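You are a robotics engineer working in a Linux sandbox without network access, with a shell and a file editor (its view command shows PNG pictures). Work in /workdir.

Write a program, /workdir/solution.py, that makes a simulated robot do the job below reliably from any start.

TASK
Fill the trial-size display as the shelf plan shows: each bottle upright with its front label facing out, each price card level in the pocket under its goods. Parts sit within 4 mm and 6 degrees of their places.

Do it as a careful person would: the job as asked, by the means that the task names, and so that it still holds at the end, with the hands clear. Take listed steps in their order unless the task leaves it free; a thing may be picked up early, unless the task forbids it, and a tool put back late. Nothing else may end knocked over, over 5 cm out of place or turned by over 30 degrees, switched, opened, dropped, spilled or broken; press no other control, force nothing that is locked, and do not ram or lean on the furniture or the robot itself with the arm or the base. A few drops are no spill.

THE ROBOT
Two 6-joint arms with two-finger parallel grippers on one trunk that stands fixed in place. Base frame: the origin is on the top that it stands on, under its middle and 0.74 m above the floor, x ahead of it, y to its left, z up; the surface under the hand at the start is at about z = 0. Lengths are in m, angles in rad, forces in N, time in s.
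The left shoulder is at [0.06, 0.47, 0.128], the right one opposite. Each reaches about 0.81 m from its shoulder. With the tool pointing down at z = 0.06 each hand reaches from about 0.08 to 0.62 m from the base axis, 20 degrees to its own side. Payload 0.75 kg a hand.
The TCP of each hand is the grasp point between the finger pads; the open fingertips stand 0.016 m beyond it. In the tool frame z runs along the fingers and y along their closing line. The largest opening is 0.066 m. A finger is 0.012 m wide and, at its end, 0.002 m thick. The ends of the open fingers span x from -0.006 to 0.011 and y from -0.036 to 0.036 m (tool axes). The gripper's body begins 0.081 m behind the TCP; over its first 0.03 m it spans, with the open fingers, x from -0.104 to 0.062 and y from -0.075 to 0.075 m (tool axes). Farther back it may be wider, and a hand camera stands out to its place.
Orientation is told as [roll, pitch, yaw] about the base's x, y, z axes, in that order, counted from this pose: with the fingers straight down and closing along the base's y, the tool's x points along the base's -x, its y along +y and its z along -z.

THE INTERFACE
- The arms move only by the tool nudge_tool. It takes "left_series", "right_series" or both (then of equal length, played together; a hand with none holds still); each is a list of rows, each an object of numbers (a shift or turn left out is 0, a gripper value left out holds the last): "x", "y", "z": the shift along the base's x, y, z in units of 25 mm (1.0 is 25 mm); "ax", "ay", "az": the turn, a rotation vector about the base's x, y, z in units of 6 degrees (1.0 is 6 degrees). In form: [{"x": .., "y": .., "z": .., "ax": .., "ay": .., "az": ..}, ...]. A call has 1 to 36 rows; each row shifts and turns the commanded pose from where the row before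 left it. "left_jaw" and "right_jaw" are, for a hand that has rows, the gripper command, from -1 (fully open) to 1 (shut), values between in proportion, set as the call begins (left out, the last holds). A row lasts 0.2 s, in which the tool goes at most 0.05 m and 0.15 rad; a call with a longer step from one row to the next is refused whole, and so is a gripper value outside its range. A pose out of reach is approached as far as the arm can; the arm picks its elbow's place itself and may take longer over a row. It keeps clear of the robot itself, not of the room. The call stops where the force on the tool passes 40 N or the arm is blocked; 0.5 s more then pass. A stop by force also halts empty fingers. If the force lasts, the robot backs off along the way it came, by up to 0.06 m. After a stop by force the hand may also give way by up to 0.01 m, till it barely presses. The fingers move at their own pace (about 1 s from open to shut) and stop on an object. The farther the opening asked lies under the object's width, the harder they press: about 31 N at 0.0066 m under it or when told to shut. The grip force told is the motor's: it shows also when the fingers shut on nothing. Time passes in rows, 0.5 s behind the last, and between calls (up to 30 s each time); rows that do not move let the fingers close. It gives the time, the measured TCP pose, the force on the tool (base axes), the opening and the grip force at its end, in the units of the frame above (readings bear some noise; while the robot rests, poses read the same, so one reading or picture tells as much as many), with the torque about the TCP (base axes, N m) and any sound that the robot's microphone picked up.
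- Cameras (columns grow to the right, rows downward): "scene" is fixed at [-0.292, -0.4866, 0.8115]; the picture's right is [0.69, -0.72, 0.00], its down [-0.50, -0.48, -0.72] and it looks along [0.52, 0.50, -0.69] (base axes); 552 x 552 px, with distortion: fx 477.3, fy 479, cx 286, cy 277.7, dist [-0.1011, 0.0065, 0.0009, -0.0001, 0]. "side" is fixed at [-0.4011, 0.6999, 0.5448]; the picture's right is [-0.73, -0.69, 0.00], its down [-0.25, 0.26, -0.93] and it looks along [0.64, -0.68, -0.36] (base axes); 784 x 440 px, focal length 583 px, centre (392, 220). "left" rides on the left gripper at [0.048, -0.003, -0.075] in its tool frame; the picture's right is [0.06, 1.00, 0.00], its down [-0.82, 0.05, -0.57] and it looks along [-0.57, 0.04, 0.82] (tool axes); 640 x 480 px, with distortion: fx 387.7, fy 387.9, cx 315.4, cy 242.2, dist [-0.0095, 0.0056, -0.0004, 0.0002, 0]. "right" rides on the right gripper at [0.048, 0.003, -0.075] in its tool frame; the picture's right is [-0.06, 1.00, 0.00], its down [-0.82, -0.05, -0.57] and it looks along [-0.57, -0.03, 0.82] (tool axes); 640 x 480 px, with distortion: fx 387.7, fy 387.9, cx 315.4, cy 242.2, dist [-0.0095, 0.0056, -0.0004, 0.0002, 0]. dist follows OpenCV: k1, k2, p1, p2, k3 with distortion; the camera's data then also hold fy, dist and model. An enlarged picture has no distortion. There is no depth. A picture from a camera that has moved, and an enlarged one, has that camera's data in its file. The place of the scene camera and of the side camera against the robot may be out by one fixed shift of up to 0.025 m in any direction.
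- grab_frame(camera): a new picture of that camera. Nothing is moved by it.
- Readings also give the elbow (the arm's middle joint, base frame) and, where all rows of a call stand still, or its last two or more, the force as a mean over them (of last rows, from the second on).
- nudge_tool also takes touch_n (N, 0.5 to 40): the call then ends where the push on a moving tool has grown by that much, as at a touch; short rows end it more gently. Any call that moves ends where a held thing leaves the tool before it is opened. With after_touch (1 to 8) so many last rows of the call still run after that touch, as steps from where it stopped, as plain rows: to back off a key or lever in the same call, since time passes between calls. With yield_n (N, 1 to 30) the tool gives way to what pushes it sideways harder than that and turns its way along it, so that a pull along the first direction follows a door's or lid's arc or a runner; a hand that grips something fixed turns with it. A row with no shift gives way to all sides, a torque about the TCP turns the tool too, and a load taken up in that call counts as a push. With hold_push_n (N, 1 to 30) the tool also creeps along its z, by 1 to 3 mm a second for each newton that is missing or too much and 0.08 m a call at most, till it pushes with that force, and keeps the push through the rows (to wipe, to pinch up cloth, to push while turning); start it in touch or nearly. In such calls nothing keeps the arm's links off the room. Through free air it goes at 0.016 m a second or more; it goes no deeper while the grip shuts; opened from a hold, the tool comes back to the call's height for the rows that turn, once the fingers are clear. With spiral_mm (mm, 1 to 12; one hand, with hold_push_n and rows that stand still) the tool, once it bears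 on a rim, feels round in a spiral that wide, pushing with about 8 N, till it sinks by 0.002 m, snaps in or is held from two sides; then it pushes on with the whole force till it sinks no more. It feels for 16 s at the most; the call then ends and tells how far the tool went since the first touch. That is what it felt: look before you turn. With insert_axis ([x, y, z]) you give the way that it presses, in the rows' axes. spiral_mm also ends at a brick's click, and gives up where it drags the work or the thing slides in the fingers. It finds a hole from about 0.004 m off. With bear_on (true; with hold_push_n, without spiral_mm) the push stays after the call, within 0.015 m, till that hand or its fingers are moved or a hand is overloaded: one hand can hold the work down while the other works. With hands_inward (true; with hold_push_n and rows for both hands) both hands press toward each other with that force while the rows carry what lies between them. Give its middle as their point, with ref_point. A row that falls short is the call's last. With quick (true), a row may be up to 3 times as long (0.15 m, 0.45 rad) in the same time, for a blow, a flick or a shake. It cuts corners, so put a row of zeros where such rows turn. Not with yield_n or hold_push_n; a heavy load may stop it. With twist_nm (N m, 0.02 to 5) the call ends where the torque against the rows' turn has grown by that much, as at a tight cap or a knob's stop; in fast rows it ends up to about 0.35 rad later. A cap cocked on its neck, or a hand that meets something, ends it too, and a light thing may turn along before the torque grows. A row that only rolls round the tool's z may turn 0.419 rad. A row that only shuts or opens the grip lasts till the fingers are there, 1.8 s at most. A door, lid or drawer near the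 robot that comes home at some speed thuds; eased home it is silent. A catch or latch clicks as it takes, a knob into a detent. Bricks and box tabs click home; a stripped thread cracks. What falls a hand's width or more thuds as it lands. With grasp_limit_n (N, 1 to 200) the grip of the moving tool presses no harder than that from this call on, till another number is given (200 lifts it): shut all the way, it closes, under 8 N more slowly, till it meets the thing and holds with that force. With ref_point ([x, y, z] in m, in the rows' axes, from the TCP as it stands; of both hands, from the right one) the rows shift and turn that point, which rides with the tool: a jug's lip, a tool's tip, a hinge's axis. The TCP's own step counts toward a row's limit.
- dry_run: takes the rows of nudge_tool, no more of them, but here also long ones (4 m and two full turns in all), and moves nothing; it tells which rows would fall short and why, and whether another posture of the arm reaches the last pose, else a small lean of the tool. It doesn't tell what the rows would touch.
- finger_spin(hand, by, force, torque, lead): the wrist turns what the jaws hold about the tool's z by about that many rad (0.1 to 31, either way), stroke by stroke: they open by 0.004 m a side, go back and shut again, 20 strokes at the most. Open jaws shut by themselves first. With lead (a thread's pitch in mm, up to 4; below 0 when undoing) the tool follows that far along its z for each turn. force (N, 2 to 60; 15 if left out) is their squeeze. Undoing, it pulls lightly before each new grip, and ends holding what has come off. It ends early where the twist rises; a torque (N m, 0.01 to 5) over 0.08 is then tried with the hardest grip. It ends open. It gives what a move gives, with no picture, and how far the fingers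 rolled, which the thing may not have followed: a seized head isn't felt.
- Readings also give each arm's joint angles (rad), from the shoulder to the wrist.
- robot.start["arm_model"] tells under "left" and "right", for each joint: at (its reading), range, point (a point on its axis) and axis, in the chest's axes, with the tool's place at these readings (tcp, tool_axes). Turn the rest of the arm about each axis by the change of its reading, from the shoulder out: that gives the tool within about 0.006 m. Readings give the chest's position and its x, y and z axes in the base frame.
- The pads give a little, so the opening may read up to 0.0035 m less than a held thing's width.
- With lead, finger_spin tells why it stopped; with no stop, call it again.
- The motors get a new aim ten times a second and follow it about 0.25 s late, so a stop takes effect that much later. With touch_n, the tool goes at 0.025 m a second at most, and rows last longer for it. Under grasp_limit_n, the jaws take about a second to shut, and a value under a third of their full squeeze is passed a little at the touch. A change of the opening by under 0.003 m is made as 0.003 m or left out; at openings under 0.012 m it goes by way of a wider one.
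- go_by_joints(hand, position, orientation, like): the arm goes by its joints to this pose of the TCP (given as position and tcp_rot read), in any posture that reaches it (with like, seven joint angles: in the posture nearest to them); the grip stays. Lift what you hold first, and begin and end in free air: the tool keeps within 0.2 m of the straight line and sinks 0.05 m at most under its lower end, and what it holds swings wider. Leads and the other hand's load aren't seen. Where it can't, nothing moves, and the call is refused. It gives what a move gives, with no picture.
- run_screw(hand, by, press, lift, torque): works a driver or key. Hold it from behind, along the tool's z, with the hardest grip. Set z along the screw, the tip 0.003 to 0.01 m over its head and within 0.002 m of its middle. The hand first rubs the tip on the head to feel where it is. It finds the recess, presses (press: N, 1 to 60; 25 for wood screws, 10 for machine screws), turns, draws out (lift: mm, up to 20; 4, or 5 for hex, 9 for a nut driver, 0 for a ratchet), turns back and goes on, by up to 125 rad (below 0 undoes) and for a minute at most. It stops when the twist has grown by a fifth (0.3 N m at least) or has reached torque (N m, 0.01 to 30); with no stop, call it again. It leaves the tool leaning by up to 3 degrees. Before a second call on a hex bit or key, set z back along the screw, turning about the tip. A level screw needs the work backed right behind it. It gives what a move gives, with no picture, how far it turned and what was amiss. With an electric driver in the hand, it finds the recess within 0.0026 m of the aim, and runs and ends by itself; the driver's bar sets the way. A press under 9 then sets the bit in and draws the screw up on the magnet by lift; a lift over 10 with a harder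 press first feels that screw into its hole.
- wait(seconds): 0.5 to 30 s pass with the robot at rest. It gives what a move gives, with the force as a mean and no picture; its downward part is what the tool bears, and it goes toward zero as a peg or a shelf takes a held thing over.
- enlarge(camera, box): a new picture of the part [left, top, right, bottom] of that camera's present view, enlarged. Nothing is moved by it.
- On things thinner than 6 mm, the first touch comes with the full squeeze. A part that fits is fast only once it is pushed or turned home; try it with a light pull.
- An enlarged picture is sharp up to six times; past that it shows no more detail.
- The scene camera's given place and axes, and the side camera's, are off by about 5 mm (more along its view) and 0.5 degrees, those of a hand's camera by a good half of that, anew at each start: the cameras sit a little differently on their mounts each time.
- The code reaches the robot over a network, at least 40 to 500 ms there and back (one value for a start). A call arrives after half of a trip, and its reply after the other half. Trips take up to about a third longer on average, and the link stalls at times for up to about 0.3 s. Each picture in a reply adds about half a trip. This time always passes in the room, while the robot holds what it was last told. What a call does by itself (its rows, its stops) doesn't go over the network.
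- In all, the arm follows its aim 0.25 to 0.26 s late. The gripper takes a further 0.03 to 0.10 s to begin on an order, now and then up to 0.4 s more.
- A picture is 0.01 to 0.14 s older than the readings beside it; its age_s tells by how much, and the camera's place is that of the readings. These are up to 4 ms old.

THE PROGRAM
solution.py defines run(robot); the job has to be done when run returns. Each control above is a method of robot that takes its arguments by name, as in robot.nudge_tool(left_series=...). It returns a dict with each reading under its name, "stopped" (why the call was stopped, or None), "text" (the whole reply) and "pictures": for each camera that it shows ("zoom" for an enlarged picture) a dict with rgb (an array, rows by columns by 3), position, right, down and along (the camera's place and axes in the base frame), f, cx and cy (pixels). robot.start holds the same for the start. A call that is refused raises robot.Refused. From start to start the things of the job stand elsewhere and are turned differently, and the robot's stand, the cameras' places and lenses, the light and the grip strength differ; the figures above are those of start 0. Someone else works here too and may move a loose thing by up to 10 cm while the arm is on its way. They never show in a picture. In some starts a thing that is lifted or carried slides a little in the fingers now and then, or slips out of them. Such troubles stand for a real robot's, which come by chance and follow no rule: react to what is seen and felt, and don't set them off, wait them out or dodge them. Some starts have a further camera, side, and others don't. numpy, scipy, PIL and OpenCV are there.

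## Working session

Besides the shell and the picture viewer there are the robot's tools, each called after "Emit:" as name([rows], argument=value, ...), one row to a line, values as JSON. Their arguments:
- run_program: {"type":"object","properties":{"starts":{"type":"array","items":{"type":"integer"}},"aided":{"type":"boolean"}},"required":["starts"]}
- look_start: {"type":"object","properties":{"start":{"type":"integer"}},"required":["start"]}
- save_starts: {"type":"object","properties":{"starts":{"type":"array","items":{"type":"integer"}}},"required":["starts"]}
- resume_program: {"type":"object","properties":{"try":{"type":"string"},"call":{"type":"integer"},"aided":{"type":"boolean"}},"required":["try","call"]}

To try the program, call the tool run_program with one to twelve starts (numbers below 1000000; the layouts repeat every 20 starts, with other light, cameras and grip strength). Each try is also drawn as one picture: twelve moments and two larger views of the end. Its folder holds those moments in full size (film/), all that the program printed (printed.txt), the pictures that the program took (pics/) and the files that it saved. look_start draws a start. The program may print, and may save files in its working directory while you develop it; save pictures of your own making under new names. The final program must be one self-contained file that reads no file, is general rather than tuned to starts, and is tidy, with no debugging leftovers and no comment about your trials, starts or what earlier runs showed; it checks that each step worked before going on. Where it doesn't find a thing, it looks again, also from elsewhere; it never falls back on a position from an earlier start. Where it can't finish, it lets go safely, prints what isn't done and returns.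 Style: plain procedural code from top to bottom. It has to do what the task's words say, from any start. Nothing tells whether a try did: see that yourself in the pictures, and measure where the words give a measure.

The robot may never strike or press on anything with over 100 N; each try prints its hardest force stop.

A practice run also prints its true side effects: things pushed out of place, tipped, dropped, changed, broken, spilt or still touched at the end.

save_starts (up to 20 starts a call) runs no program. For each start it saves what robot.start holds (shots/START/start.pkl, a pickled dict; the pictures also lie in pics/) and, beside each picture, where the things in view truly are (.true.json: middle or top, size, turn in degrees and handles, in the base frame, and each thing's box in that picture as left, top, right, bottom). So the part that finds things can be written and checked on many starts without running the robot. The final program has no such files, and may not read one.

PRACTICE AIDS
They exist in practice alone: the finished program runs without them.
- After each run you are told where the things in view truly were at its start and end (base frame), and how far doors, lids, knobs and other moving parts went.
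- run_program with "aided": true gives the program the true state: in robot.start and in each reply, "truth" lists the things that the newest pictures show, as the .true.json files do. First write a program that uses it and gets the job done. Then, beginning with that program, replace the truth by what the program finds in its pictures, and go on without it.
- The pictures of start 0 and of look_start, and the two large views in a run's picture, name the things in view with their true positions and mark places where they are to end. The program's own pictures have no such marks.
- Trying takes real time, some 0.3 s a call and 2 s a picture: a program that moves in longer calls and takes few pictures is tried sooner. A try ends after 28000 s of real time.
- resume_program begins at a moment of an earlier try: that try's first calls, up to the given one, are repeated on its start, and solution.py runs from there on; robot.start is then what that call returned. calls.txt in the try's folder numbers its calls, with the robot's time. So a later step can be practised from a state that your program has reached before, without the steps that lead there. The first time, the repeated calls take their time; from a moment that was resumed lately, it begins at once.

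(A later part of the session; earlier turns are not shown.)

```bash
cd /workdir && cat src/c_arms.py src/d_vision.py
```

```text
# ---------------------------------------------------------------- the arms

SHOULDERS = {'left': np.array([.06, .47, .128]), 'right': np.array([.06, -.47, .128])}
UPPER_ARM, FOREARM, HAND = np.array([.06, 0, .3]), .3, .2
JOINT_RANGES = np.array([(-2.9, 2.9), (-1.7, 1.15), (.4, 2.95), (-2.7, 2.7), (.35, 2.1), (-2.85, 2.85)])
FLANGE = np.array([[0, 0, 1.], [0, 1, 0], [-1, 0, 0]])
OPEN = .066
# A finger and its root, each by two cross-sections in mm: z, extent in x, and extent outward from the pad.
FINGER_PIECES = [[(17, (-2.5, 10.5), (-.7, 3.5)), (-50, (-15, 27.5), (-.7, 21))], [(-49, (-15, 29), (0, 32)), (-72, (-15, 31), (0, 32))]]
ROW_UNITS = np.r_[[25 * MM] * 3, [6 * DEG] * 3]
FRICTION = np.array([1.5, 11, 5, 1.5, 2, 1.5]) * 1e-3
USUAL_SAG = np.array([0, -8, -10, 0, 0, 0]) * 1e-3
LEVERS = np.array([.45, .45, .4, .2, .25, .12])
MARGIN = 22 * MM
# Where the left hand looks the top over from (x, y, z, azimuth, pitch); the right hand does the mirror image.
LOOKOUTS = [(.14, .2, .34, -.3, -.15), (.38, .5, .32, -1.75, .15), (.14, .5, .33, -1.1, .15)]
# What is calibrated for each arm, by its likely size: the joints' offsets, the place of the arm's foot,
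# and the camera's pose on the hand.
LIKELY_ERRORS = np.r_[[.04] * 6, [.015, .015, .002], [.5 * MM] * 3, [.3 * DEG] * 3]


def elbow_and_wrist(name, q):
    upper = about(2, q[..., 0]) @ about(1, q[..., 1])
    fore = upper @ about(1, q[..., 2] - np.pi / 2)
    elbow = SHOULDERS[name] + upper @ UPPER_ARM
    return elbow, elbow + FOREARM * fore[..., 0], fore


def tool_for(name, q):
    _, wrist, fore = elbow_and_wrist(name, q)
    axes = fore @ about(0, q[..., 3]) @ about(1, q[..., 4]) @ about(0, q[..., 5]) @ FLANGE
    return pose(wrist + HAND * axes[..., 2], axes)


def joints_for(name, T):
    x, y, z = np.moveaxis(T[..., :3, 3] - HAND * T[..., :3, 2] - SHOULDERS[name], -1, 0)
    upper, bend, span = length(UPPER_ARM), np.arctan2(UPPER_ARM[0], UPPER_ARM[2]), np.sqrt(x * x + y * y + z * z)
    waist = np.arctan2(y, x)
    shoulder = np.arctan2(np.hypot(x, y), z) - bend - np.arccos(np.clip((upper ** 2 + span ** 2 - FOREARM ** 2) / (2 * upper * span), -1, 1))
    elbow = np.pi + bend - np.arccos(np.clip((upper ** 2 + FOREARM ** 2 - span ** 2) / (2 * upper * FOREARM), -1, 1))
    M = about(1, np.pi / 2 - shoulder - elbow) @ about(2, -waist) @ T[..., :3, :3] @ FLANGE.T
    return np.stack([waist, shoulder, elbow, np.arctan2(M[..., 1, 0], -M[..., 2, 0]),
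                     np.arccos(np.clip(M[..., 0, 0], -1, 1)), np.arctan2(M[..., 0, 1], M[..., 0, 2])], -1)


def true_tool(arm, q, errors=None):
    errors = arm.errors if errors is None else errors
    return pose(errors[..., 6:9]) @ tool_for(arm.name, q + errors[..., :6])


def true_camera(arm, q, errors=None):
    errors = arm.errors if errors is None else errors
    return true_tool(arm, q, errors) @ nudged(arm.mount, errors[..., 9:])


def readings_for(arm, T):
    """The joint readings at which the tool truly has the pose T."""
    return joints_for(arm.name, pose(-arm.errors[6:9]) @ T) - arm.errors[:6]


def read_tool(reply, name):
    return pose(reply[name + '_position'], Rotation.from_euler('xyz', reply[name + '_tcp_rot']).as_matrix() @ FINGERS_DOWN)


def make_arm(start, name):
    T, gap = read_tool(start, name), start[name + '_finger_gap']
    q = joints_for(name, T)
    return Record(name=name, side=1 if name == 'left' else -1, q=q, aim=T, gap=gap, sag=np.zeros(6), held=None,
                  mount=inverse(T) @ make_view(start['pictures'][name]).T, errors=np.zeros(len(LIKELY_ERRORS)), sightings=[])


def calibrate(arm):
    """Fit the arm's errors to all the camera poses that were measured against the display so far."""
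    readings, seen, covariances = map(np.array, zip(*arm.sightings))
    trials = np.vstack([0 * LIKELY_ERRORS, np.diag(LIKELY_ERRORS) / 100])
    weights = np.linalg.inv(covariances + spread(1, 1, .25, .25))
    for _ in range(4):
        told = true_camera(arm, np.repeat(readings, len(trials), 0), np.tile(arm.errors + trials, (len(seen), 1)))
        misses = offset(np.repeat(seen, len(trials), 0), told).reshape(len(seen), -1, 6)
        J, miss = (misses[:, :1] - misses[:, 1:]) * 100, misses[:, 0]
        pulls = J @ weights / (1 + np.einsum('ki,kij,kj->k', miss, weights, miss) / 40)[:, None, None]
        H = np.einsum('kai,kbi->ab', pulls, J) + np.eye(len(LIKELY_ERRORS))
        arm.errors = arm.errors + LIKELY_ERRORS * np.linalg.solve(H, np.einsum('kai,ki->a', pulls, miss) - arm.errors / LIKELY_ERRORS)


# ---------------------------------------------------------------- pictures

def project(view, points):
    local = (points - view.T[:3, 3]) @ view.T[:3, :3]
    return local[..., :2] / np.maximum(local[..., 2:], 1e-3) * view.focal + view.centre


def sample(image, pixels):
    pixels = pixels.astype(np.float32)
    return cv2.remap(image, pixels[..., 0], pixels[..., 1], cv2.INTER_LINEAR)


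def make_view(picture):
    rgb = np.ascontiguousarray(picture['rgb'])
    focal, centre = np.array([picture['f'], picture.get('fy', picture['f'])]), np.array([picture['cx'], picture['cy']])
    free = np.ones(rgb.shape[:2], np.uint8)
    if picture.get('dist') is not None:
        K = np.array([[focal[0], 0, centre[0]], [0, focal[1], centre[1]], [0, 0, 1]])
        rgb, free = [cv2.undistort(image, K, np.array(picture['dist'], float)) for image in (rgb, free)]
    axes = Rotation.from_matrix(np.array([picture['right'], picture['down'], picture['along']], float).T).as_matrix()
    roots = cv2.GaussianBlur(np.sqrt(rgb.astype(np.float32)), (0, 0), .7)
    return Record(rgb=rgb, focal=focal, centre=centre, T=pose(picture['position'], axes), balls=np.zeros((0, 4)),
                  free=cv2.erode(free, np.ones((7, 7), np.uint8), borderValue=0),
                  slopes=[cv2.Sobel(roots, -1, *order) / 8 for order in ((1, 0), (0, 1))])


def box_set(things):
    """All boxes of these things: the way into each box's frame, and its two corners."""
    frames = [inverse(thing.T) for thing in things for _ in thing.model.boxes]
    return np.reshape(frames, (-1, 4, 4)), np.reshape([box for thing in things for box in thing.model.boxes], (-1, 2, 3))


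def behind_boxes(eye, points, boxes, grow=-.2 * MM):
    frames, corners = boxes
    starts = apply(frames, points)
    rays = apply(frames, eye[None]) - starts + 1e-9
    a, b = (corners[:, :1] - grow - starts) / rays, (corners[:, 1:] + grow - starts) / rays
    enter, leave = np.minimum(a, b).max(-1), np.maximum(a, b).min(-1)
    return ((leave > np.maximum(enter, 0)) & (enter < 1)).any(0)


def in_sight(view, points, boxes):
    eye = view.T[:3, 3]
    pixels = np.clip(project(view, points), 0, np.array(view.free.shape[::-1]) - 1).astype(int)
    seen = (view.free[pixels[:, 1], pixels[:, 0]] > 0) & ((points - eye) @ view.T[:3, 2] > .03)
    rays, balls = points[seen] - eye, view.balls[:, :3] - eye
    depths = unit(rays) @ balls.T
    shaded = (length(balls) ** 2 - depths ** 2 < view.balls[:, 3] ** 2) & (depths > 0) & (depths < length(rays)[:, None])
    seen[seen] = ~shaded.any(1) & ~behind_boxes(eye, points[seen], boxes)
    return seen


def bottle_outline(model, eye):
    """The edge points of a bottle that show from eye, all in the bottle's own frame."""
    front = ((eye - model.middles) * model.normals).sum(-1)
    edges = [model.edges]
    for axis in (0, 1):
        onward = np.roll(front, -1, axis)
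        ring, angle = np.nonzero(front * onward < 0)
        share = (front / (front - onward + 1e-12))[ring, angle, None]
        normals = unit(model.normals[ring, angle] * (1 - share) + np.roll(model.normals, -1, axis)[ring, angle] * share)
        points = model.mesh[ring + 1, angle] if axis == 0 else (
            model.middles[ring, angle] * (1 - share) + np.roll(model.middles, -1, 1)[ring, angle] * share)
        along = unit(np.cross(normals, eye - points))
        real = ring < len(front) - 1 if axis == 0 else abs(normals[:, 2]) < .99
        cap = (points[:, 2] >= model.collar - 1e-5)
        edges += [edge_points(points[part], along[part], -normals[part], channel)
                  for part, channel in ((real & cap, 'any'), (real & ~cap, model.colour))]
    edges = np.vstack(edges)
    edges = edges[np.unique(np.round(edges[:, :3] / (2.5 * MM)) @ [1, 100, 10000], return_index=True)[1]]
    steps = edges[:, None, :3] + unit(eye - edges[:, :3])[:, None] * np.geomspace(2 * MM, .14, 22)[:, None]
    depth, width, shift, squareness = section_at(model.sections, steps[..., 2])
    level = (abs(steps[..., 0] / depth) ** squareness + abs((steps[..., 1] - shift) / width) ** squareness) ** (1 / squareness)
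    return edges[~((level < .97) & (steps[..., 2] > 0) & (steps[..., 2] < model.sections[-1, 0])).any(1)]


def edges_in_sight(thing, view, others):
    """The thing's edge points that this view should show, in the base frame."""
    model, eye = thing.model, apply(inverse(thing.T), view.T[None, :3, 3])[0]
    edges = bottle_outline(model, eye) if hasattr(model, 'mesh') else model.edges
    rays = unit(eye - edges[:, :3])
    keep = (length(edges[:, 12:15]) == 0) | ((edges[:, 12:15] * rays).sum(1) > .12)
    if edges[:, 15].any():
        own = box_set([Record(T=pose(), model=model)])
        beyond = edges[:, :3] + .4 * MM * edges[:, 6:9]
        beyond -= rays * np.clip(beyond[:, 2:] / np.maximum(rays[:, 2:], 1e-3), 0, 1)
        keep &= ~behind_boxes(eye, edges[:, :3], own) & ~((edges[:, 15] > 0) & behind_boxes(eye, beyond, own, 0))
    edges = edges[keep].copy()
    edges[:, :3] = apply(thing.T, edges[:, :3])
    edges[:, 3:9] = (edges[:, 3:9].reshape(-1, 3) @ thing.T[:3, :3].T).reshape(-1, 6)
    return edges[in_sight(view, edges[:, :3], box_set([other for other in others if other is not thing]))]


def across_edges(view, edges):
    """For each edge point its pixel, and the picture's directions along and across the edge."""
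    pixels = project(view, edges[:, :3])
    along = unit(project(view, edges[:, :3] + MM * edges[:, 3:6]) - pixels)
    across = along[:, ::-1] * [1, -1]
    side = ((project(view, edges[:, :3] + MM * edges[:, 6:9]) - pixels) * across).sum(1)
    return pixels, along, across * np.sign(side)[:, None]


def candidates(view, edges, width):
    """Where, across each edge point, the picture has an edge of the right kind, and how clear that is."""
    pixels, along, across = across_edges(view, edges)
    widths = np.maximum(width * view.focal[0] / ((edges[:, :3] - view.T[:3, 3]) @ view.T[:3, 2]), .9)
    reach = int(np.clip(4.4 * np.median(widths), 8, 50))
    steps = np.outer(np.maximum(3.3 * widths, 4), np.linspace(-1, 1, 2 * reach + 1))
    probes = pixels[:, None] + steps[..., None] * across[:, None]
    slope = sum(sample(view.slopes[k], probes + side * along[:, None]) * across[:, k, None, None]
                for k in (0, 1) for side in (-2, 0, 2)) / 3
    channel = edges[:, None, 9:12]
    slope = np.where(length(channel) > 0, np.maximum((slope * channel).sum(-1), 0), length(slope) * .6)
    before, here, after = slope[:, :-2], slope[:, 1:-1], slope[:, 2:]
    peak = (here > before) & (here >= after) & (sample(view.free, probes[:, 1:-1]) > 0)
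    places = steps[:, 1:-1] + (steps[:, 1:2] - steps[:, :1]) * peak * (after - before) / (2 * (2 * here - before - after) + 1e-9)
    clear = peak * here ** 2 / (here ** 2 + .3 ** 2) * (here / (slope.max(1, keepdims=True) + 1e-9)) ** .5
    best = np.argsort(-clear, 1)[:, :6]
    return Record(pixels=pixels, across=across, widths=widths[:, None], places=np.take_along_axis(places, best, 1),
                  clear=np.take_along_axis(clear, best, 1))


def fit(things, views, loose, widths, others):
    """Shift and turn the loose things and views until the things' edges meet those in the pictures.

    loose holds (item, expected pose, covariance); widths tells, round by round, how many mm an edge may be off.
    Each loose item gets its covariance, each thing its support in each view: (points in sight, points met).
    """
    slots = {id(item): slice(6 * k, 6 * k + 6) for k, (item, _, _) in enumerate(loose)}
    for width in widths:
        pairs = []
        for thing in things:
            thing.support = np.zeros((len(views), 2))
            for k, view in enumerate(views):
                edges = edges_in_sight(thing, view, others)
                if len(edges) > 5:
                    pairs.append((thing, k, apply(inverse(thing.T), edges[:, :3]), candidates(view, edges, width * MM)))
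        for _ in range(6):
            H, g = np.zeros((6 * len(loose),) * 2), np.zeros(6 * len(loose))
            for item, expected, covariance in loose:
                H[slots[id(item)], slots[id(item)]] = np.linalg.inv(covariance)
                g[slots[id(item)]] = np.linalg.solve(covariance, -offset(item.T, expected))
            for thing, k, local, found in pairs:
                view, points = views[k], apply(thing.T, local)
                pixels = project(view, points)
                misses = found.places - ((pixels - found.pixels) * found.across).sum(1, keepdims=True)
                likely = found.clear * np.exp(-.5 * (misses / found.widths) ** 2)
                weights = .3 * likely.sum(1) / (likely.sum(1) + .3) / found.widths[:, 0] ** 2
                pull = found.across * view.focal
                pull = np.column_stack([pull, -(found.across * (pixels - view.centre)).sum(1)]) @ view.T[:3, :3].T
                pull /= ((points - view.T[:3, 3]) @ view.T[:3, 2])[:, None]
                J = np.zeros((len(points), len(g)))
                for item, sign in ((thing, 1), (view, -1)):
                    if id(item) in slots:
                        J[:, slots[id(item)]] = sign * np.hstack([pull, np.cross(points - item.T[:3, 3], pull)])
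                H += J.T @ (J * weights[:, None])
                g += J.T @ (weights * (likely * misses).sum(1) / (likely.sum(1) + 1e-9))
                thing.support[k] = len(points), likely.max(1).sum()
            step = 1.3 * np.linalg.solve(H, g)
            for item, _, _ in loose:
                item.T = nudged(item.T, step[slots[id(item)]])
    for item, _, _ in loose:
        item.covariance = np.linalg.inv(H)[slots[id(item)], slots[id(item)]]


def quality(thing):
    """The share of the thing's edge points that the last fit found in the pictures."""
    return thing.support[:, 1].sum() / (thing.support[:, 0].sum() + 10)


def ramp(value, low, high):
    return np.clip((value - low) / (high - low), 0, 1)


def colour_maps(view):
    """For each of COLOURS, how well every other pixel of the picture suits it (-1 to 1): sharp, and smeared."""
    if not hasattr(view, 'maps'):
        roots = np.sqrt(cv2.pyrDown(view.rgb).astype(np.float32) + 2)
        free = view.free.copy()
        for ball in view.balls[view.balls[:, 2] > .2]:
            depth = (ball[:3] - view.T[:3, 3]) @ view.T[:3, 2]
            if depth > .08:
                cv2.circle(free, project(view, ball[:3]).astype(int), int(ball[3] * view.focal[0] / depth), 0, -1)
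        free = free[::2, ::2] > 0
        lowest = roots.min(-1)
        usable = view.free[::2, ::2] > 0
        roots /= np.median(roots[usable & (lowest >= np.percentile(lowest[usable], 65))], 0)
        light = roots.mean(-1)
        chroma = (roots @ np.array([2 / 2.45, -1 / 2.45 + 1j / 1.41, -1 / 2.45 - 1j / 1.41], np.complex64)) / light
        grey = ramp(abs(chroma), .17, .11)
        share = {'dark': grey * ramp(light, .6, .45), 'slate': grey * ramp(light, .82, .7), 'pale': grey * ramp(light, .62, .76)}
        for colour, hue, width, least in (('pink', -30, 14, .07), ('amber', 38, 8, .15), ('teal', -172, 12, .09),
                                          ('yellow', 66, 9, .18), ('green', 95, 25, .05), ('wood', 25, 12, .07), ('red', 8, 14, .15)):
            share[colour] = np.exp(-.5 * (np.angle(chroma * np.exp(-1j * hue * DEG), deg=True) / width) ** 2) * ramp(abs(chroma), least, 2 * least)
        sharp = np.array([share[c] - .5 if c == 'pale' else 1.3 * share[c] - .3 - .5 * share['pale'] for c in COLOURS], np.float32) * free
        view.maps = [sharp, np.array([cv2.GaussianBlur(layer, (0, 0), view.focal[0] / 110) for layer in sharp])]
    return view.maps


def look_up(layers, which, points, view):
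    """The values of half-size layers at points given in the camera's frame."""
    depth = np.maximum(points[..., 2], 1e-3)
    x, y = [np.clip((points[..., k] / depth * view.focal[k] + view.centre[k]) / 2 + .5, 0, layers.shape[2 - k] - 1).astype(int)
            for k in (0, 1)]
    return layers[which, y, x]


def colour_judge(spot_rows, views):
    """A function that tells for poses how well the pictures have these spots' colours at their places."""
    def judge(poses, rough):
        rows = spot_rows[::len(spot_rows) // 40 + 1] if len(poses) > 1000 else spot_rows
        total, count = np.zeros(len(poses)), np.zeros(len(poses))
        for view in views:
            local = (inverse(view.T) @ poses).astype(np.float32)
            points = apply(local, rows[:, :3].astype(np.float32))
            normals = rows[:, 3:6].astype(np.float32) @ np.swapaxes(local[:, :3, :3], 1, 2)
            values = look_up(colour_maps(view)[rough], rows[:, 6].astype(int), points, view)
            weights = ramp(-np.einsum('psk,psk->ps', points, normals) / (abs(points[..., 2]) + 1e-3), .1, .4) * (values != 0)
            total, count = total + (values * weights).sum(1), count + weights.sum(1)
        return total / (count + .25 * len(rows))
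    return judge


def edge_judge(thing, view):
    """A function that tells for poses near the thing's own how well its light and dark edges meet the picture's."""
    wide = Record(**{**vars(view), 'free': np.ones((3000, 3000), np.uint8), 'centre': view.centre + 1200})
    edges = edges_in_sight(thing, wide, [])[::3]
    across = across_edges(view, edges)[2]
    directions = np.round(np.arctan2(across[:, 1], across[:, 0]) / (np.pi / 8)).astype(int) % 16
    points = apply(inverse(thing.T), edges[:, :3]).astype(np.float32)
    gx, gy = [slope[..., :2].mean(-1) for slope in view.slopes]
    layers = []
    for angle in np.arange(16) * np.pi / 8:
        slope = np.maximum(gx * np.cos(angle) + gy * np.sin(angle) - 2 * abs(gy * np.cos(angle) - gx * np.sin(angle)), 0)
        layers.append(cv2.pyrDown((slope ** 2 / (slope ** 2 + .25 ** 2) * view.free).astype(np.float32)))
    blur = view.focal[0] / 390
    layers = [np.array([cv2.GaussianBlur(layer, (0, 0), width) - cv2.GaussianBlur(layer, (0, 0), 5 * blur) for layer in layers])
              for width in (.7 * blur, 1.8 * blur)]
    return lambda poses, rough: look_up(layers[rough], directions, apply((inverse(view.T) @ poses).astype(np.float32), points), view).sum(1)


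def climb(judge, poses, scatter):
    """Improve on these poses by ever smaller random steps; gives the best pose and its score."""
    for scale in (1, .8, .6, .4, .3, .2, .12):
        tries = poses[rng.integers(len(poses), size=260)]
        poses = np.vstack([poses, nudged(tries, rng.normal(size=(len(tries), 6)) * np.sqrt(np.diag(scatter)) * scale)])
        scores = judge(poses, scale > .5)
        poses = poses[np.argsort(-scores)[:8]]
    return poses[0], scores.max()


def search(judge, seeds, count, apart, scatter):
    """Climb from up to count of the best seeds that lie at least so far apart; gives (pose, score), best first."""
    scores = np.concatenate([judge(part, True) for part in np.array_split(seeds, len(seeds) // 4000 + 1)])
    seeds, found = seeds[np.argsort(-scores)[:1500]], []
    while len(seeds) and len(found) < count:
        middles = apply(seeds, .05 * UP[None])[:, 0]
        near = length(middles - middles[0]) < apart
        found.append(climb(judge, seeds[near][:12], scatter))
        seeds = seeds[~near]
    return sorted(found, key=lambda item: -item[1])


def standing(x, y, yaw, z=(0,)):
    places = grid(x, y, z, yaw)
    return pose(places[:, :3], about(2, places[:, 3]))


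def mask_fingers(view, arm):
    on_hand = Record(T=arm.mount, focal=view.focal, centre=view.centre)
    for side in (-1, 1):
        for piece in FINGER_PIECES:
            corners = np.array([(x, side * (arm.gap / 2 / MM + y), z) for z, xs, ys in piece for x in xs for y in ys]) * MM
            pixels = np.clip(project(on_hand, corners), -20000, 20000).astype(np.int32)
            cv2.fillConvexPoly(view.free, cv2.convexHull(pixels), 0)


def find_mount(arm, views):
    """Find how the camera truly sits on the hand, from the open fingers in its pictures."""
    brightest = np.max([view.rgb for view in views], 0)
    right, down, along = arm.mount[:3, :3].T
    view = make_view(dict(rgb=brightest, f=views[0].focal[0], fy=views[0].focal[1], cx=views[0].centre[0], cy=views[0].centre[1],
                          position=arm.mount[:3, 3], right=right, down=down, along=along))
    fingers = Record(model=fingers_model(), T=pose())
    fit([fingers], [view], [(view, arm.mount, spread(2, 2.5, .3, .3))], [4, 2.5, 1.5, .8, .4, .2], [])
    if quality(fingers) > .4:
        arm.mount = view.T


def search_camera(view, display, others):
    """Find the camera's pose against the display when it is only roughly known; gives the fit's quality."""
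    told, steps = view.T, np.arange(-.072, .073, .008)
    seeds = display.T @ standing(steps, steps, np.arange(-8, 9, 2) * DEG, np.arange(-.03, .031, .015))
    best = Record(score=-1)
    for found, _ in search(edge_judge(display, view), seeds, 6, .015, spread(5, 7, 2, 1.5)):
        view.T = guess = display.T @ inverse(found) @ told
        fit([display], [view], [(view, guess, spread(25, 25, 3, 3))], [3, 2, 1.3, .8], others)
        score = display.support[0, 1] / (display.support[0, 0] + 200)
        if score > best.score:
            best = Record(score=score, T=view.T, covariance=view.covariance)
    view.T, view.covariance = best.T, best.covariance
    return best.score
```

```bash
cd /workdir && cat src/e_motion.py src/f_looking.py
```

```text
# ---------------------------------------------------------------- keeping clear

def chain(start, end, radii):
    """Balls of these radii (mm), evenly spread from start to end."""
    points = np.moveaxis(np.linspace(start, end, len(radii)), 0, -2)
    return np.concatenate([points, np.broadcast_to(np.array(radii)[:, None] * MM, points.shape[:-1] + (1,))], -1)


def moved_balls(T, balls):
    points = apply(T, balls[:, :3])
    return np.concatenate([points, np.broadcast_to(balls[:, 3:], points.shape[:-1] + (1,))], -1)


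HAND_BALLS = np.vstack([balls_at(grid([-4, 19], np.linspace(-58, 58, 6), [-97]), 20),
                        balls_at([(-80, 0, -108), (-45, 0, -110), (50, 0, -84), (0, 0, -140)], [34, 28, 16, 38])])
ROBOT_BALLS = np.vstack([chain((0, 0, .02), (-.005, 0, .08), [58, 45]), chain((-.015, 0, .13), (-.14, 0, .63), [30] * 12),
                         *[chain(shoulder * [1, 1, -.2], shoulder, [115, 70, 60]) for shoulder in SHOULDERS.values()]])


def hand_balls(gap):
    fingers = [(x, side * (gap / 2 / MM + y), z, radius) for side in (-1, 1)
               for x, y, z, radius in ((4, 1.5, 11, 5.5), (5, 2.5, 1, 8), (5, 4, -14, 11), (6, 7, -34, 15), (7, 11, -60, 20))]
    return np.vstack([np.array(fingers) * MM, HAND_BALLS])


def arm_balls(arm, q, gap):
    elbow, wrist, _ = elbow_and_wrist(arm.name, q + arm.errors[:6])
    links = chain(wrist + arm.errors[6:9], elbow + arm.errors[6:9], [48, 45, 38, 32, 35, 45, 68])
    return np.concatenate([moved_balls(true_tool(arm, q), hand_balls(gap)), links], -2)


def robot_balls(arms):
    return np.vstack([ROBOT_BALLS] + [arm_balls(arm, arm.q, arm.gap) for arm in arms] + [
        chain(SHOULDERS[arm.name], elbow_and_wrist(arm.name, arm.q)[0], [35] * 7) for arm in arms])


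def room_around(balls, boxes, others):
    """For each set of balls, its least distance from the top, from the boxes and from the other balls."""
    frames, corners = boxes
    flat = balls.reshape(-1, 4).astype(np.float32)
    nearest = flat[:, 2].copy()
    for frame, (low, high) in zip(frames.astype(np.float32), corners.astype(np.float32)):
        local = frame[:3, :3] @ flat[:, :3].T + frame[:3, 3:]
        outside = np.maximum(np.maximum(low[:, None] - local, local - high[:, None]), 0)
        nearest = np.minimum(nearest, np.sqrt((outside * outside).sum(0)))
    squares = (flat[:, :3] ** 2).sum(1)[:, None] - 2 * flat[:, :3] @ others[:, :3].T + (others[:, :3] ** 2).sum(1)
    nearest = np.minimum(nearest, (np.sqrt(abs(squares)) - others[:, 3]).min(1))
    return (nearest - flat[:, 3]).reshape(balls.shape[:-1]).min(-1)


def obstacles(world, but=None):
    return box_set([thing for thing in world.fixtures + world.parts if thing is not but])


def clearance(world, arm, q):
    """How much room the arm and what it holds would have at each of these joint readings."""
    balls = arm_balls(arm, q, arm.gap)
    if arm.held:
        balls = np.concatenate([balls, moved_balls(true_tool(arm, q) @ arm.grip, arm.held.model.balls)], -2)
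    return room_around(balls, obstacles(world, arm.held), robot_balls([other_arm(world, arm)]))


def other_arm(world, arm):
    return world.arms[world.arms[0] is arm]


def play(q):
    """How far the joints are from the ends of their ranges."""
    return np.minimum(q - JOINT_RANGES[:, 0], JOINT_RANGES[:, 1] - q).min(-1)


def route(world, arm, goal):
    """Joint readings that lead clear of everything from where the arm is to goal."""
    ends = np.array([arm.q, goal])
    room = np.minimum(clearance(world, arm, ends), MARGIN) - 2 * MM

    def free(q):
        needed = (room + .15 * length((q[:, None] - ends) * LEVERS)).min(1)
        return clearance(world, arm, q) >= np.minimum(needed, MARGIN)

    def line_between(a, b):
        return np.linspace(a, b, int(length((b - a) * LEVERS) / .012) + 3)

    if free(line_between(*ends)).all():
        return [goal]
    for count, scatter in ((100, .04), (400, .08), (1200, .14)):
        between = true_tool(arm, ends[0] + np.clip(rng.uniform(-.3, 1.3, (count, 1)), 0, 1) * (goal - ends[0]))
        between = nudged(between, (rng.normal(size=(count, 6)) * [.7, .7, .7, 1, 1, 2] + [0, 0, 1.2, 0, 0, 0]) * scatter)
        above = [raised(true_tool(arm, end), np.arange(.02, .2, .02)) for end in ends]
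        nodes = readings_for(arm, np.vstack([*above, between]))
        nodes = nodes[play(nodes) > 0]
        nodes = np.vstack([ends, nodes[free(nodes)]])
        costs = (length((nodes[:, None] - nodes) * LEVERS) + .06) ** 1.3
        tested = {}
        for _ in range(150):
            distances, previous = dijkstra(costs, indices=1, return_predecessors=True)
            if distances[0] > 100:
                break
            way = [0]
            while way[-1] != 1:
                way.append(previous[way[-1]])
            for a, b in zip(way, way[1:]):
                if (a, b) not in tested:
                    tested[a, b] = free(line_between(nodes[a], nodes[b])).all()
                if not tested[a, b]:
                    costs[a, b] = costs[b, a] = 1000
                    break
            else:
                return nodes[way[1:]]
    raise Trouble('no free way for the %s arm' % arm.name)


# ---------------------------------------------------------------- moving

def command(world, arm, rows, **options):
    reply = world.robot.nudge_tool(**{arm.name + '_series': rows}, **options)
    for each in world.arms:
        each.q, each.gap = joints_for(each.name, read_tool(reply, each.name)), reply[each.name + '_finger_gap']
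        if each.held:
            each.held.T = true_tool(each, each.q) @ each.grip
    if reply['stopped'] or any('out of reach' in key for key in reply):
        arm.aim, arm.sag = read_tool(reply, arm.name), USUAL_SAG
        raise Trouble('the %s arm stopped: %s' % (arm.name, reply['stopped'] or 'out of reach'))


def drive(world, arm, path, speed):
    """Ease the arm along these closely spaced joint readings, leading each joint by its sag and its friction."""
    tools = tool_for(arm.name, path)
    steps = offset(tools[1:], tools[:-1])
    marks = np.r_[0, np.cumsum(np.maximum(length(steps[:, :3]) / .032, length(steps[:, 3:]) / .1))]
    order = np.arange(int(marks[-1] / speed) + 3)
    shares = np.cumsum(np.minimum(np.minimum(order + 1, len(order) - order), 3))
    q, slack, aims, rows = arm.q, 0, [], []
    for mark in shares / shares[-1] * marks[-1]:
        last, q = q, np.array([np.interp(mark, marks, joint) for joint in path.T])
        slack = np.clip(slack + (q - last) / .002, -1, 1)
        aims.append(q + arm.sag + FRICTION * slack)
    for aim in tool_for(arm.name, np.array(aims + aims[-1:] * 3 + [q + arm.sag])):
        step, arm.aim = offset(aim, arm.aim), aim
        parts = int(max(length(step[:3]) / .048, length(step[3:]) / .14)) + 1
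        rows += [dict(zip(('x', 'y', 'z', 'ax', 'ay', 'az'), map(float, step / parts / ROW_UNITS)))] * parts
    for first in range(0, len(rows), 36):
        command(world, arm, rows[first:first + 36])
    arm.sag = np.clip(arm.sag + (q - arm.q) * np.clip(marks[-1] / 3, .55, .9), -.06, .06)


def travel(world, arm, T):
    for q in route(world, arm, readings_for(arm, T)):
        drive(world, arm, np.linspace(arm.q, q, 40), .7 if arm.held else .9)


def glide(world, arm, T, speed=.25):
    """Move the tool in a straight line."""
    now = true_tool(arm, arm.q)
    path = readings_for(arm, nudged(now, np.outer(np.linspace(0, 1, 12), offset(T, now))))
    if play(path[-1]) < min(-.12, play(arm.q)):
        raise Trouble('out of the %s arm\'s reach' % arm.name)
    drive(world, arm, path, speed)


def settle(world, arm, T, within=.8 * MM):
    """Bring the tool to this pose, and correct what the soft joints leave over."""
    for _ in range(6):
        miss = offset(T, true_tool(arm, arm.q))
        if max(length(miss[:3]), .1 * length(miss[3:])) < within:
            break
        glide(world, arm, T)


def set_fingers(world, arm, gap):
    command(world, arm, [{}] * 3, **{arm.name + '_jaw': float(1 - 2 * gap / OPEN)})


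# ---------------------------------------------------------------- looking

def make_camera(picture, arm):
    view = make_view(picture)
    bend = picture['dist'][0] if picture.get('dist') is not None else 0
    return Record(T=view.T, focal=view.focal, centre=view.centre, free=view.free, bend=bend, arm=arm,
                  told_mount=arm and arm.mount, covariance=spread(2, 2, .4, .4) if arm else spread(25, 25, 1, 1))


def blank_view(world, name, T=None):
    """What this camera would have in view from T, or from where it is."""
    camera = world.cameras[name]
    arm = camera.arm
    if T is None:
        T = true_camera(arm, arm.q) if arm else camera.T
    view = Record(name=name, T=T, focal=camera.focal, centre=camera.centre, free=camera.free.copy(), covariance=camera.covariance,
                  balls=robot_balls([each for each in world.arms if each is not arm]))
    if arm:
        mask_fingers(view, arm)
    return view


def take(world, name, middle=None, radius=0):
    """A new picture from this camera, enlarged to the ball round middle if that is given."""
    camera, blank = world.cameras[name], blank_view(world, name)
    size, arm, share = np.array(camera.free.shape[::-1]), camera.arm, 1
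    if middle is not None:
        local = (middle - blank.T[:3, 3]) @ blank.T[:3, :3]
        flat = local[:2] / max(local[2], .01)
        share = max(2 * radius * camera.focal[0] / max(local[2], .01) / size.min(), 1 / 6)
    if share < .8:
        centre = flat * max(1 + camera.bend * flat @ flat, .8) * camera.focal + camera.centre
        corner = np.clip(centre - share * size / 2, 0, size - share * size)
        reply = world.robot.enlarge(camera=name, box=[int(edge) for edge in np.r_[corner, corner + share * size]])
    else:
        reply = world.robot.grab_frame(camera=name)
    view = make_view(reply['pictures']['zoom' if share < .8 else name])
    if arm:
        view.q = arm.q = joints_for(name, view.T @ inverse(camera.told_mount))
        mask_fingers(view, arm)
    view.name, view.balls, view.covariance = name, blank.balls, camera.covariance
    view.T = true_camera(arm, arm.q) if arm else camera.T
    return view


def vantage(world, arm, targets):
    """A tool pose from which this arm's camera has a good view of these points (rows of point and normal)."""
    points, normals, count = targets[:, :3], targets[:, 3:6], 1500
    eyes = rng.uniform((0, -.15, .17), (.55, .6, .45), (count, 3)) * [1, arm.side, 1]
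    rays = points.mean(0) - eyes
    axes = pointing(np.arctan2(rays[:, 1], rays[:, 0]) + rng.normal(0, .08, count),
                    np.arccos(-unit(rays)[:, 2]) - rng.uniform(18, 45, count) * DEG)
    q = readings_for(arm, pose(eyes - axes @ arm.mount[:3, 3], axes))
    q = q[(play(q) > .08) & (length(rays) > .17)]
    q = q[clearance(world, arm, q) > MARGIN + 12 * MM]
    if not len(q):
        raise Trouble('the %s arm has nowhere to look from' % arm.name)
    cameras = true_camera(arm, q)
    rays = cameras[:, None, :3, 3] - points
    worth = np.clip((unit(rays) * normals).sum(-1), 0, .8) / np.sqrt(length(rays) + .1)
    view, boxes, best = blank_view(world, arm.name), obstacles(world), (-1, 0)
    for k in np.argsort(-worth.sum(1))[:120]:
        view.T = cameras[k]
        lifted = points + 7 * MM * unit(rays[k])
        best = max(best, (worth[k] @ in_sight(view, lifted, boxes) / (1 + .1 * length((q[k] - arm.q) * LEVERS)), k))
    return true_tool(arm, q[best[1]])


def parking(arm):
    return pose((.14, arm.side * .5, .33), pointing(-1.1 * arm.side, .15))


def park(world, arm):
    if length(offset(true_tool(arm, arm.q), parking(arm))[:3]) > .04:
        travel(world, arm, parking(arm))


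def learn(world, view):
    """Take a camera pose that was measured against the display into the calibration."""
    camera = world.cameras[view.name]
    if camera.arm:
        camera.arm.sightings.append((view.q, view.T, view.covariance))
        calibrate(camera.arm)
    else:
        camera.T, camera.covariance = view.T, view.covariance + spread(.5, .5, .05, .05)


def survey(world):
    """Look the top over from above with every camera, find the display, and calibrate on it."""
    views = []
    for arm in world.arms:
        now = true_tool(arm, arm.q)
        glide(world, arm, raised(now, max(.3 - now[2, 3], 0)), .7)
        travel(world, arm, parking(arm))
    for arm in world.arms:
        own = []
        for x, y, z, azimuth, pitch in LOOKOUTS:
            travel(world, arm, pose((x, arm.side * y, z), pointing(arm.side * azimuth, pitch)))
            own.append(take(world, arm.name))
        find_mount(arm, own)
        for view in own:
            view.T = true_camera(arm, view.q)
        views += own
    views += [take(world, name) for name, camera in world.cameras.items() if not camera.arm]
    display = world.display
    seeds = standing(np.arange(.15, .6, .02), np.arange(-.4, .4, .02), np.arange(-30, 31, 6) * DEG)
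    display.T = search(colour_judge(display.model.spots, views), seeds, 3, .06, spread(12, 0, 0, 3))[0][0]
    told = [view.T for view in views]
    scores = np.array([search_camera(view, display, []) for view in views])
    if (scores > .42).sum() < 3:
        raise Trouble('the display is not to be found')
    guesses = np.array([offset(T @ inverse(view.T) @ display.T, display.T) for T, view in zip(told, views)])[scores > .42]
    rough, display.T = display.T, nudged(display.T, np.median(guesses, 0) * [1, 1, 0, 0, 0, 1])
    for view, T, score in zip(views, told, scores):
        view.T = display.T @ inverse(rough) @ view.T
        view.sure = score > .42 and length((T @ inverse(view.T) @ display.T - display.T)[:2, 3]) < .07
        if view.sure:
            learn(world, view)
    return views
```

```bash
cd /workdir && cat src/g_parts.py src/h_job.py
```

```text
# ---------------------------------------------------------------- finding and measuring the parts

def is_card(part):
    return part.sort == 'card'


def middle_of(part):
    return apply(part.T, part.model.middle)[0]


def surface_of(thing):
    """Rows of point and normal, spread over the thing, in the base frame."""
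    rows = thing.model.spots[::len(thing.model.spots) // 36 + 1]
    return np.hstack([apply(thing.T, rows[:, :3]), rows[:, 3:6] @ thing.T[:3, :3].T])


def solids(world):
    return world.fixtures + world.parts


def share_in_view(world, part, view):
    rows = surface_of(part)
    rows = rows[((view.T[:3, 3] - rows[:, :3]) * rows[:, 3:]).sum(1) > 0]
    return in_sight(view, rows[:, :3], obstacles(world, part)).sum() / (len(rows) + 1)


def front_out(world, part, views):
    """How surely a bottle's front label is on the side where its pose has it; below 0 for the other way round."""
    evidence, boxes = 0, obstacles(world, part)
    for view in views:
        for sign, (band, field) in zip((1, -1), part.model.bands):
            band, field = apply(part.T, band), apply(part.T, field)
            ray = view.T[:3, 3] - band.mean(0)
            normals = unit(np.cross(np.gradient(band.reshape(4, -1, 3), axis=1).reshape(-1, 3), part.T[:3, 2]))
            seen = (abs(normals @ unit(ray)) > .3) & ((band - middle_of(part)) @ (ray - ray @ part.T[:3, 2] * part.T[:3, 2]) > 0)
            seen &= in_sight(view, band, boxes) & in_sight(view, field, boxes)
            if seen.sum() > 7:
                dark, light = [sample(view.rgb, project(view, points[None, seen])).mean() for points in (band, field)]
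                sharpness = min(view.focal[0] / length(ray) * abs(normals[seen] @ unit(ray)).mean() / 700, 1)
                evidence += sign * seen.mean() * sharpness * np.clip((.7 - dark / (light + 1)) / .2, -1, 1)
    return evidence


def refit(world, part, views, covariance, widths=(5, 3, 2, 1.3, .8)):
    """Fit the part's edges to the pictures; gives the views as they came to lie in that fit."""
    views = [Record(**vars(view)) for view in views]
    fit([part], views, [(part, part.T, covariance)] + [(view, view.T, view.covariance) for view in views], widths, solids(world))
    part.front = 0 if is_card(part) else front_out(world, part, views)
    part.colours = colour_judge(part.model.spots, [view for view, support in zip(views, part.support) if support[0]])(part.T[None], False)[0]
    part.score = quality(part) + .5 * part.colours + .1 * np.tanh(part.front)
    return views


def freedom(part):
    """How far a part at rest may be from its pose as that was roughly found."""
    return spread(6, 3, 3, 3) if is_card(part) else spread(8, .7, .5, 12) if part.T[2, 2] > .9 else spread(8, 1, 15, 10)


def hunt(world, part, views, seeds, count, scatter=spread(7, 0, 0, 12), freedom=freedom):
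    """Put the part at the most convincing pose that the pictures offer near these seeds; tells if there is one."""
    middles = moved_balls(seeds, np.c_[part.model.middle, 0])
    seeds = seeds[room_around(middles, obstacles(world, part), ROBOT_BALLS) > (0 if is_card(part) else 10 * MM)]
    best = Record(**{**vars(part), 'score': -1})
    for T, colours in search(colour_judge(part.model.spots, views), seeds, count, .04, scatter):
        if colours > .1 and colours > best.score - .55:
            for spin in [0] if is_card(part) else [0, np.pi]:
                part.T = T @ pose(axes=about(2, spin))
                refit(world, part, [view for view in views if share_in_view(world, part, view) > .1], freedom(part))
                if part.score > max(best.score, CONVINCING):
                    best = Record(**vars(part))
    vars(part).update(vars(best))
    return part.score > 0


CONVINCING = .5


def lying(part, x, y):
    """Poses in which the bottle lies on the top with its middle on this grid."""
    depth, width, _ = part.model.boxes[0, 1]
    rolls = np.arange(0, 180, 45) * DEG if width - depth < MM else [0]
    rests = [pose(depth * UP, about(1, np.pi / 2) @ about(2, roll)) @ pose(-part.model.middle[0]) for roll in rolls]
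    return np.vstack([standing(x, y, np.arange(0, 360, 20) * DEG) @ rest for rest in rests])


def find_bottle(world, part, views, near=None):
    """Look for the bottle, standing or lying, all over the top or within reach of a shove from near."""
    low, high = ((.03, -.56), (.63, .56)) if near is None else (near[:2] - .13, near[:2] + .13)
    x, y = [np.arange(a, b, .012) for a, b in zip(low, high)]
    return (hunt(world, part, views, standing(x, y, np.arange(0, 180, 30) * DEG), 4)
            or hunt(world, part, views, lying(part, x[::2], y[::2]), 6, spread(10, 0, 0, 8)))


def find_card(world, part, views):
    seeds = world.rail.T @ standing([-.006, 0, .006], np.arange(-.19, .19, .004), [0], [.005])
    return hunt(world, part, views, seeds, 2, spread(3, 1, 0, 1))


def set_right(world, view):
    """Correct the view's pose by the display, if enough of that shows in it."""
    display, told, covariance = world.display, view.T, view.covariance
    fit([display], [view], [(view, told, covariance)], [3, 2, 1.3, .8, .5], solids(world))
    if display.support[0, 1] < 40 or quality(display) < .45:
        view.T, view.covariance = told, covariance
    elif display.support[0, 1] > 120 and world.cameras[view.name].arm:
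        learn(world, view)
    view.covariance = view.covariance + spread(.25, .25, .03, .03)
    return view


def look_at(world, arm, targets, radius=.2):
    """A picture of these points from a good place for this arm's camera."""
    park(world, other_arm(world, arm))
    travel(world, arm, vantage(world, arm, targets))
    return set_right(world, take(world, arm.name, targets[:, :3].mean(0), radius))


def read_plan(world, views):
    """The kinds of goods from left to right, by the colours of the bottles drawn on the plan."""
    board = world.board
    drawings = [on_board(lane + np.array([0, 12, 24]), [92, 97, 102, 160, 166]) for lane in board.model.lanes]
    suits = np.array([[colour_judge(spots(points, board.model.normal, spec.colour), views)(board.T[None], False)[0]
                       for spec in BOTTLES.values()] for points in drawings])
    second, best = sorted(permutations(range(4)), key=lambda order: suits[range(4), order].sum())[-2:]
    clear = suits[range(4), best].sum() - suits[range(4), second].sum() > .5
    return [list(BOTTLES)[k] for k in best] if clear else None


# ---------------------------------------------------------------- choosing moves

HOVER = 45 * MM


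def grasp_costs(world, arm, part, T):
    """How awkward each of the part's grasps is for this arm with the part at T; inf where it cannot be taken."""
    grasps = part.model.grasps
    tools = T @ grasps
    q = readings_for(arm, tools)
    spare = np.minimum(play(q), play(readings_for(arm, raised(tools, HOVER + 10 * MM))))
    possible = (spare > 0) & (abs(tools[:, 2, 1]) < .15) & (tools[:, 2, 2] < -.45)
    costs = np.full(len(grasps), np.inf)
    if possible.any():
        balls = arm_balls(arm, q[possible], part.model.opening)
        balls[:, 10:, 3] += 6 * MM
        balls[:, :4, 3] -= 4 * MM
        room = room_around(balls, obstacles(world, part), ROBOT_BALLS)
        pitch = np.arctan2(-tools[possible, 2, 0], -tools[possible, 2, 2])
        costs[possible] = np.where(room > 3 * MM, .008 / room, np.inf) + .12 / (spare[possible] + .06) + ((pitch - .05) / .45) ** 2
    return costs


def best_carry(world, part, starts, target):
    """The best way to carry the part to target, given each arm's costs of grasping it where it starts."""
    carries = []
    for arm, start in zip(world.arms, starts):
        costs = start + grasp_costs(world, arm, part, target) if np.isfinite(start).any() else start
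        carries.append(Record(cost=costs.min(), arm=arm, part=part, grasp=part.model.grasps[costs.argmin()], target=target))
    return min(carries, key=lambda carry: carry.cost)


def free_spots(world, part):
    """Poses, in random order, in which the bottle could stand on the top with room round it."""
    spots = standing(np.arange(.09, .56, .015), np.arange(*world.span, .015), [0])
    spots = spots[room_around(moved_balls(spots, balls_at([(0, 0, 66)], 0)), obstacles(world, part), ROBOT_BALLS) > 65 * MM]
    spots = spots[np.argsort(rng.random(len(spots)) * (.02 + abs(spots[:, 1, 3])) ** 2)]
    return spots @ pose(axes=about(2, rng.integers(24, size=len(spots)) * 15 * DEG))


def plan(world, part, target, away_from=None):
    """The next carry that brings the part to target: straight there, or to a spot where it is taken anew.

    With away_from, the part is only put aside, clear of these points.
    """
    starts = [grasp_costs(world, arm, part, part.T) for arm in world.arms]
    best = best_carry(world, part, starts, target) if away_from is None else Record(cost=np.inf)
    if best.cost > EASY and not is_card(part) and np.isfinite(starts).any():
        spots = free_spots(world, part)
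        if away_from is not None:
            spots = spots[length(spots[:, None, :3, 3] - away_from).min(1) > .17]
        for spot in np.vstack([spots[:90], spots[90::len(spots) // 30 + 1]]):
            carry = best_carry(world, part, starts, spot)
            if carry.cost < best.cost:
                onward = best_carry(world, part, [grasp_costs(world, arm, part, spot) for arm in world.arms], target).cost
                carry.cost += 2 + min(onward, 40 + 50 * abs(spot[1, 3]))
                best = min(best, carry, key=lambda each: each.cost)
    return best if np.isfinite(best.cost) else None


EASY = 5


def is_card(part):
    return part.sort == 'card'


def miss(part, place):
    """How far the part is from the place, in shares of what is allowed."""
    middle = part.model.boxes[:, :, 2].max() / 2
    step = offset(part.T @ pose(middle * UP), place.T @ pose(middle * UP))
    return max(length(step[:3]) / (4 * MM), length(step[3:]) / (6 * DEG))


def suited(world, place):
    """The parts that could go to this place, the nearest first."""
    taken = [other.part for other in world.places if other is not place]
    parts = [part for part in world.parts if (part.sort, part.kind) == (place.sort, place.kind) and not any(part is one for one in taken)]
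    return sorted(parts, key=lambda part: length(part.T[:3, 3] - place.T[:3, 3]))


def choose(world, places):
    """The next carry and the place that it serves: cards go in first, then the back row, then the front row."""
    cards = [place for place in places if place.sort == 'card' and suited(world, place)]
    for place in cards:
        carry = plan(world, suited(world, place)[0], place.T)
        if carry and (carry.cost < 2 * EASY or place.tries):
            return carry, place
    if cards:
        points = np.array([thing.T[:3, 3] for place in cards for thing in (place, suited(world, place)[0])])
        loose = [part for part in world.parts if not is_card(part) and not any(place.part is part for place in world.places)]
        for part in sorted(loose, key=lambda part: length(part.T[:3, 3] - points).min()):
            if length(part.T[:3, 3] - points).min() < .16:
                lane = [place for place in world.places if (place.sort, place.kind) == (part.sort, part.kind)]
                if lane[0].part is None:
                    carry = plan(world, part, lane[0].T)
                else:
                    carry = plan(world, part, lane[1].T, points)
                if carry:
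                    return carry, lane[0] if lane[0].part is None else cards[0]
        return None, cards[0]
    place = min(places, key=lambda place: (place.row, place.part is None, place.tries))
    carries = [plan(world, part, place.T) for part in ([place.part] if place.part else suited(world, place))]
    return min(filter(None, carries), key=lambda carry: carry.cost, default=None), place


# ---------------------------------------------------------------- carrying

def check_grip(arm):
    thickness = arm.held.model.thickness
    if not thickness - 5 * MM < arm.gap < thickness + 5 * MM:
        raise Trouble('the %s is not in the fingers as it should be' % arm.held.name)


def pick(world, arm, part, grasp):
    expected = part.T
    park(world, other_arm(world, arm))
    set_fingers(world, arm, OPEN)
    travel(world, arm, raised(part.T @ grasp, HOVER))
    settle(world, arm, raised(part.T @ grasp, HOVER), 3 * MM)
    tool = measure(world, part, arm) @ grasp
    step = offset(part.T, expected)
    if length(step[:3]) > 15 * MM or length(step[3:]) > 15 * DEG:
        raise Trouble('the %s is not where it was' % part.name)
    set_fingers(world, arm, part.model.opening)
    settle(world, arm, raised(tool, 25 * MM), 2 * MM)
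    settle(world, arm, raised(tool, 3 * MM), 2 * MM)
    settle(world, arm, tool)
    set_fingers(world, arm, 0)
    arm.held, arm.grip = part, inverse(true_tool(arm, arm.q)) @ tool @ inverse(grasp)
    check_grip(arm)
    glide(world, arm, raised(tool, part.model.lift))
    check_grip(arm)


def put(world, arm, target):
    part = arm.held
    travel(world, arm, raised(target, part.model.lift) @ inverse(arm.grip))
    for height in (part.model.lift, part.model.lift - 15 * MM):
        check_grip(arm)
        settle(world, arm, raised(target, height) @ inverse(arm.grip))
        seen = measure(world, part, arm)
        arm.grip = inverse(true_tool(arm, arm.q)) @ seen
    for height in (height, height - 8 * MM, 3 * MM):
        settle(world, arm, raised(target, height) @ inverse(arm.grip))
    glide(world, arm, raised(target, -1 * MM) @ inverse(arm.grip), .1)
    part.T = target
    let_go(world, arm)
    measure(world, part, arm)


def let_go(world, arm):
    part, arm.held = arm.held, None
    set_fingers(world, arm, part.model.opening)
    glide(world, arm, raised(true_tool(arm, arm.q), HOVER))
    set_fingers(world, arm, OPEN)


def fill(world):
    while True:
        places = [place for place in world.places if place.tries < 6 and not (place.part and miss(place.part, place) < .6)]
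        if not places:
            break
        carry, place = choose(world, places)
        place.tries += 1
        if carry:
            try:
                pick(world, carry.arm, carry.part, carry.grasp)
                put(world, carry.arm, carry.target)
            except Trouble as trouble:
                print(trouble)
                if carry.arm.held:
                    let_go(world, carry.arm)
        for place in world.places:
            place.part = None
            place.part = next((part for part in suited(world, place) if miss(part, place) < 5), None)


def run(robot):
    start = robot.start
    world = Record(robot=robot, arms=[make_arm(start, name) for name in SHOULDERS], parts=[], places=[],
                   display=Record(model=display_model(), T=pose()),
                   fixtures=[Record(T=pose(), model=Record(boxes=np.array([[(.1, -1, 0), (1, 1, .2)]])))])
    arms = {arm.name: arm for arm in world.arms}
    world.cameras = {name: make_camera(picture, arms.get(name)) for name, picture in start['pictures'].items()}
    views = survey(world)
    find_things(world, views)
    fill(world)
    for arm in world.arms:
        park(world, arm)
```

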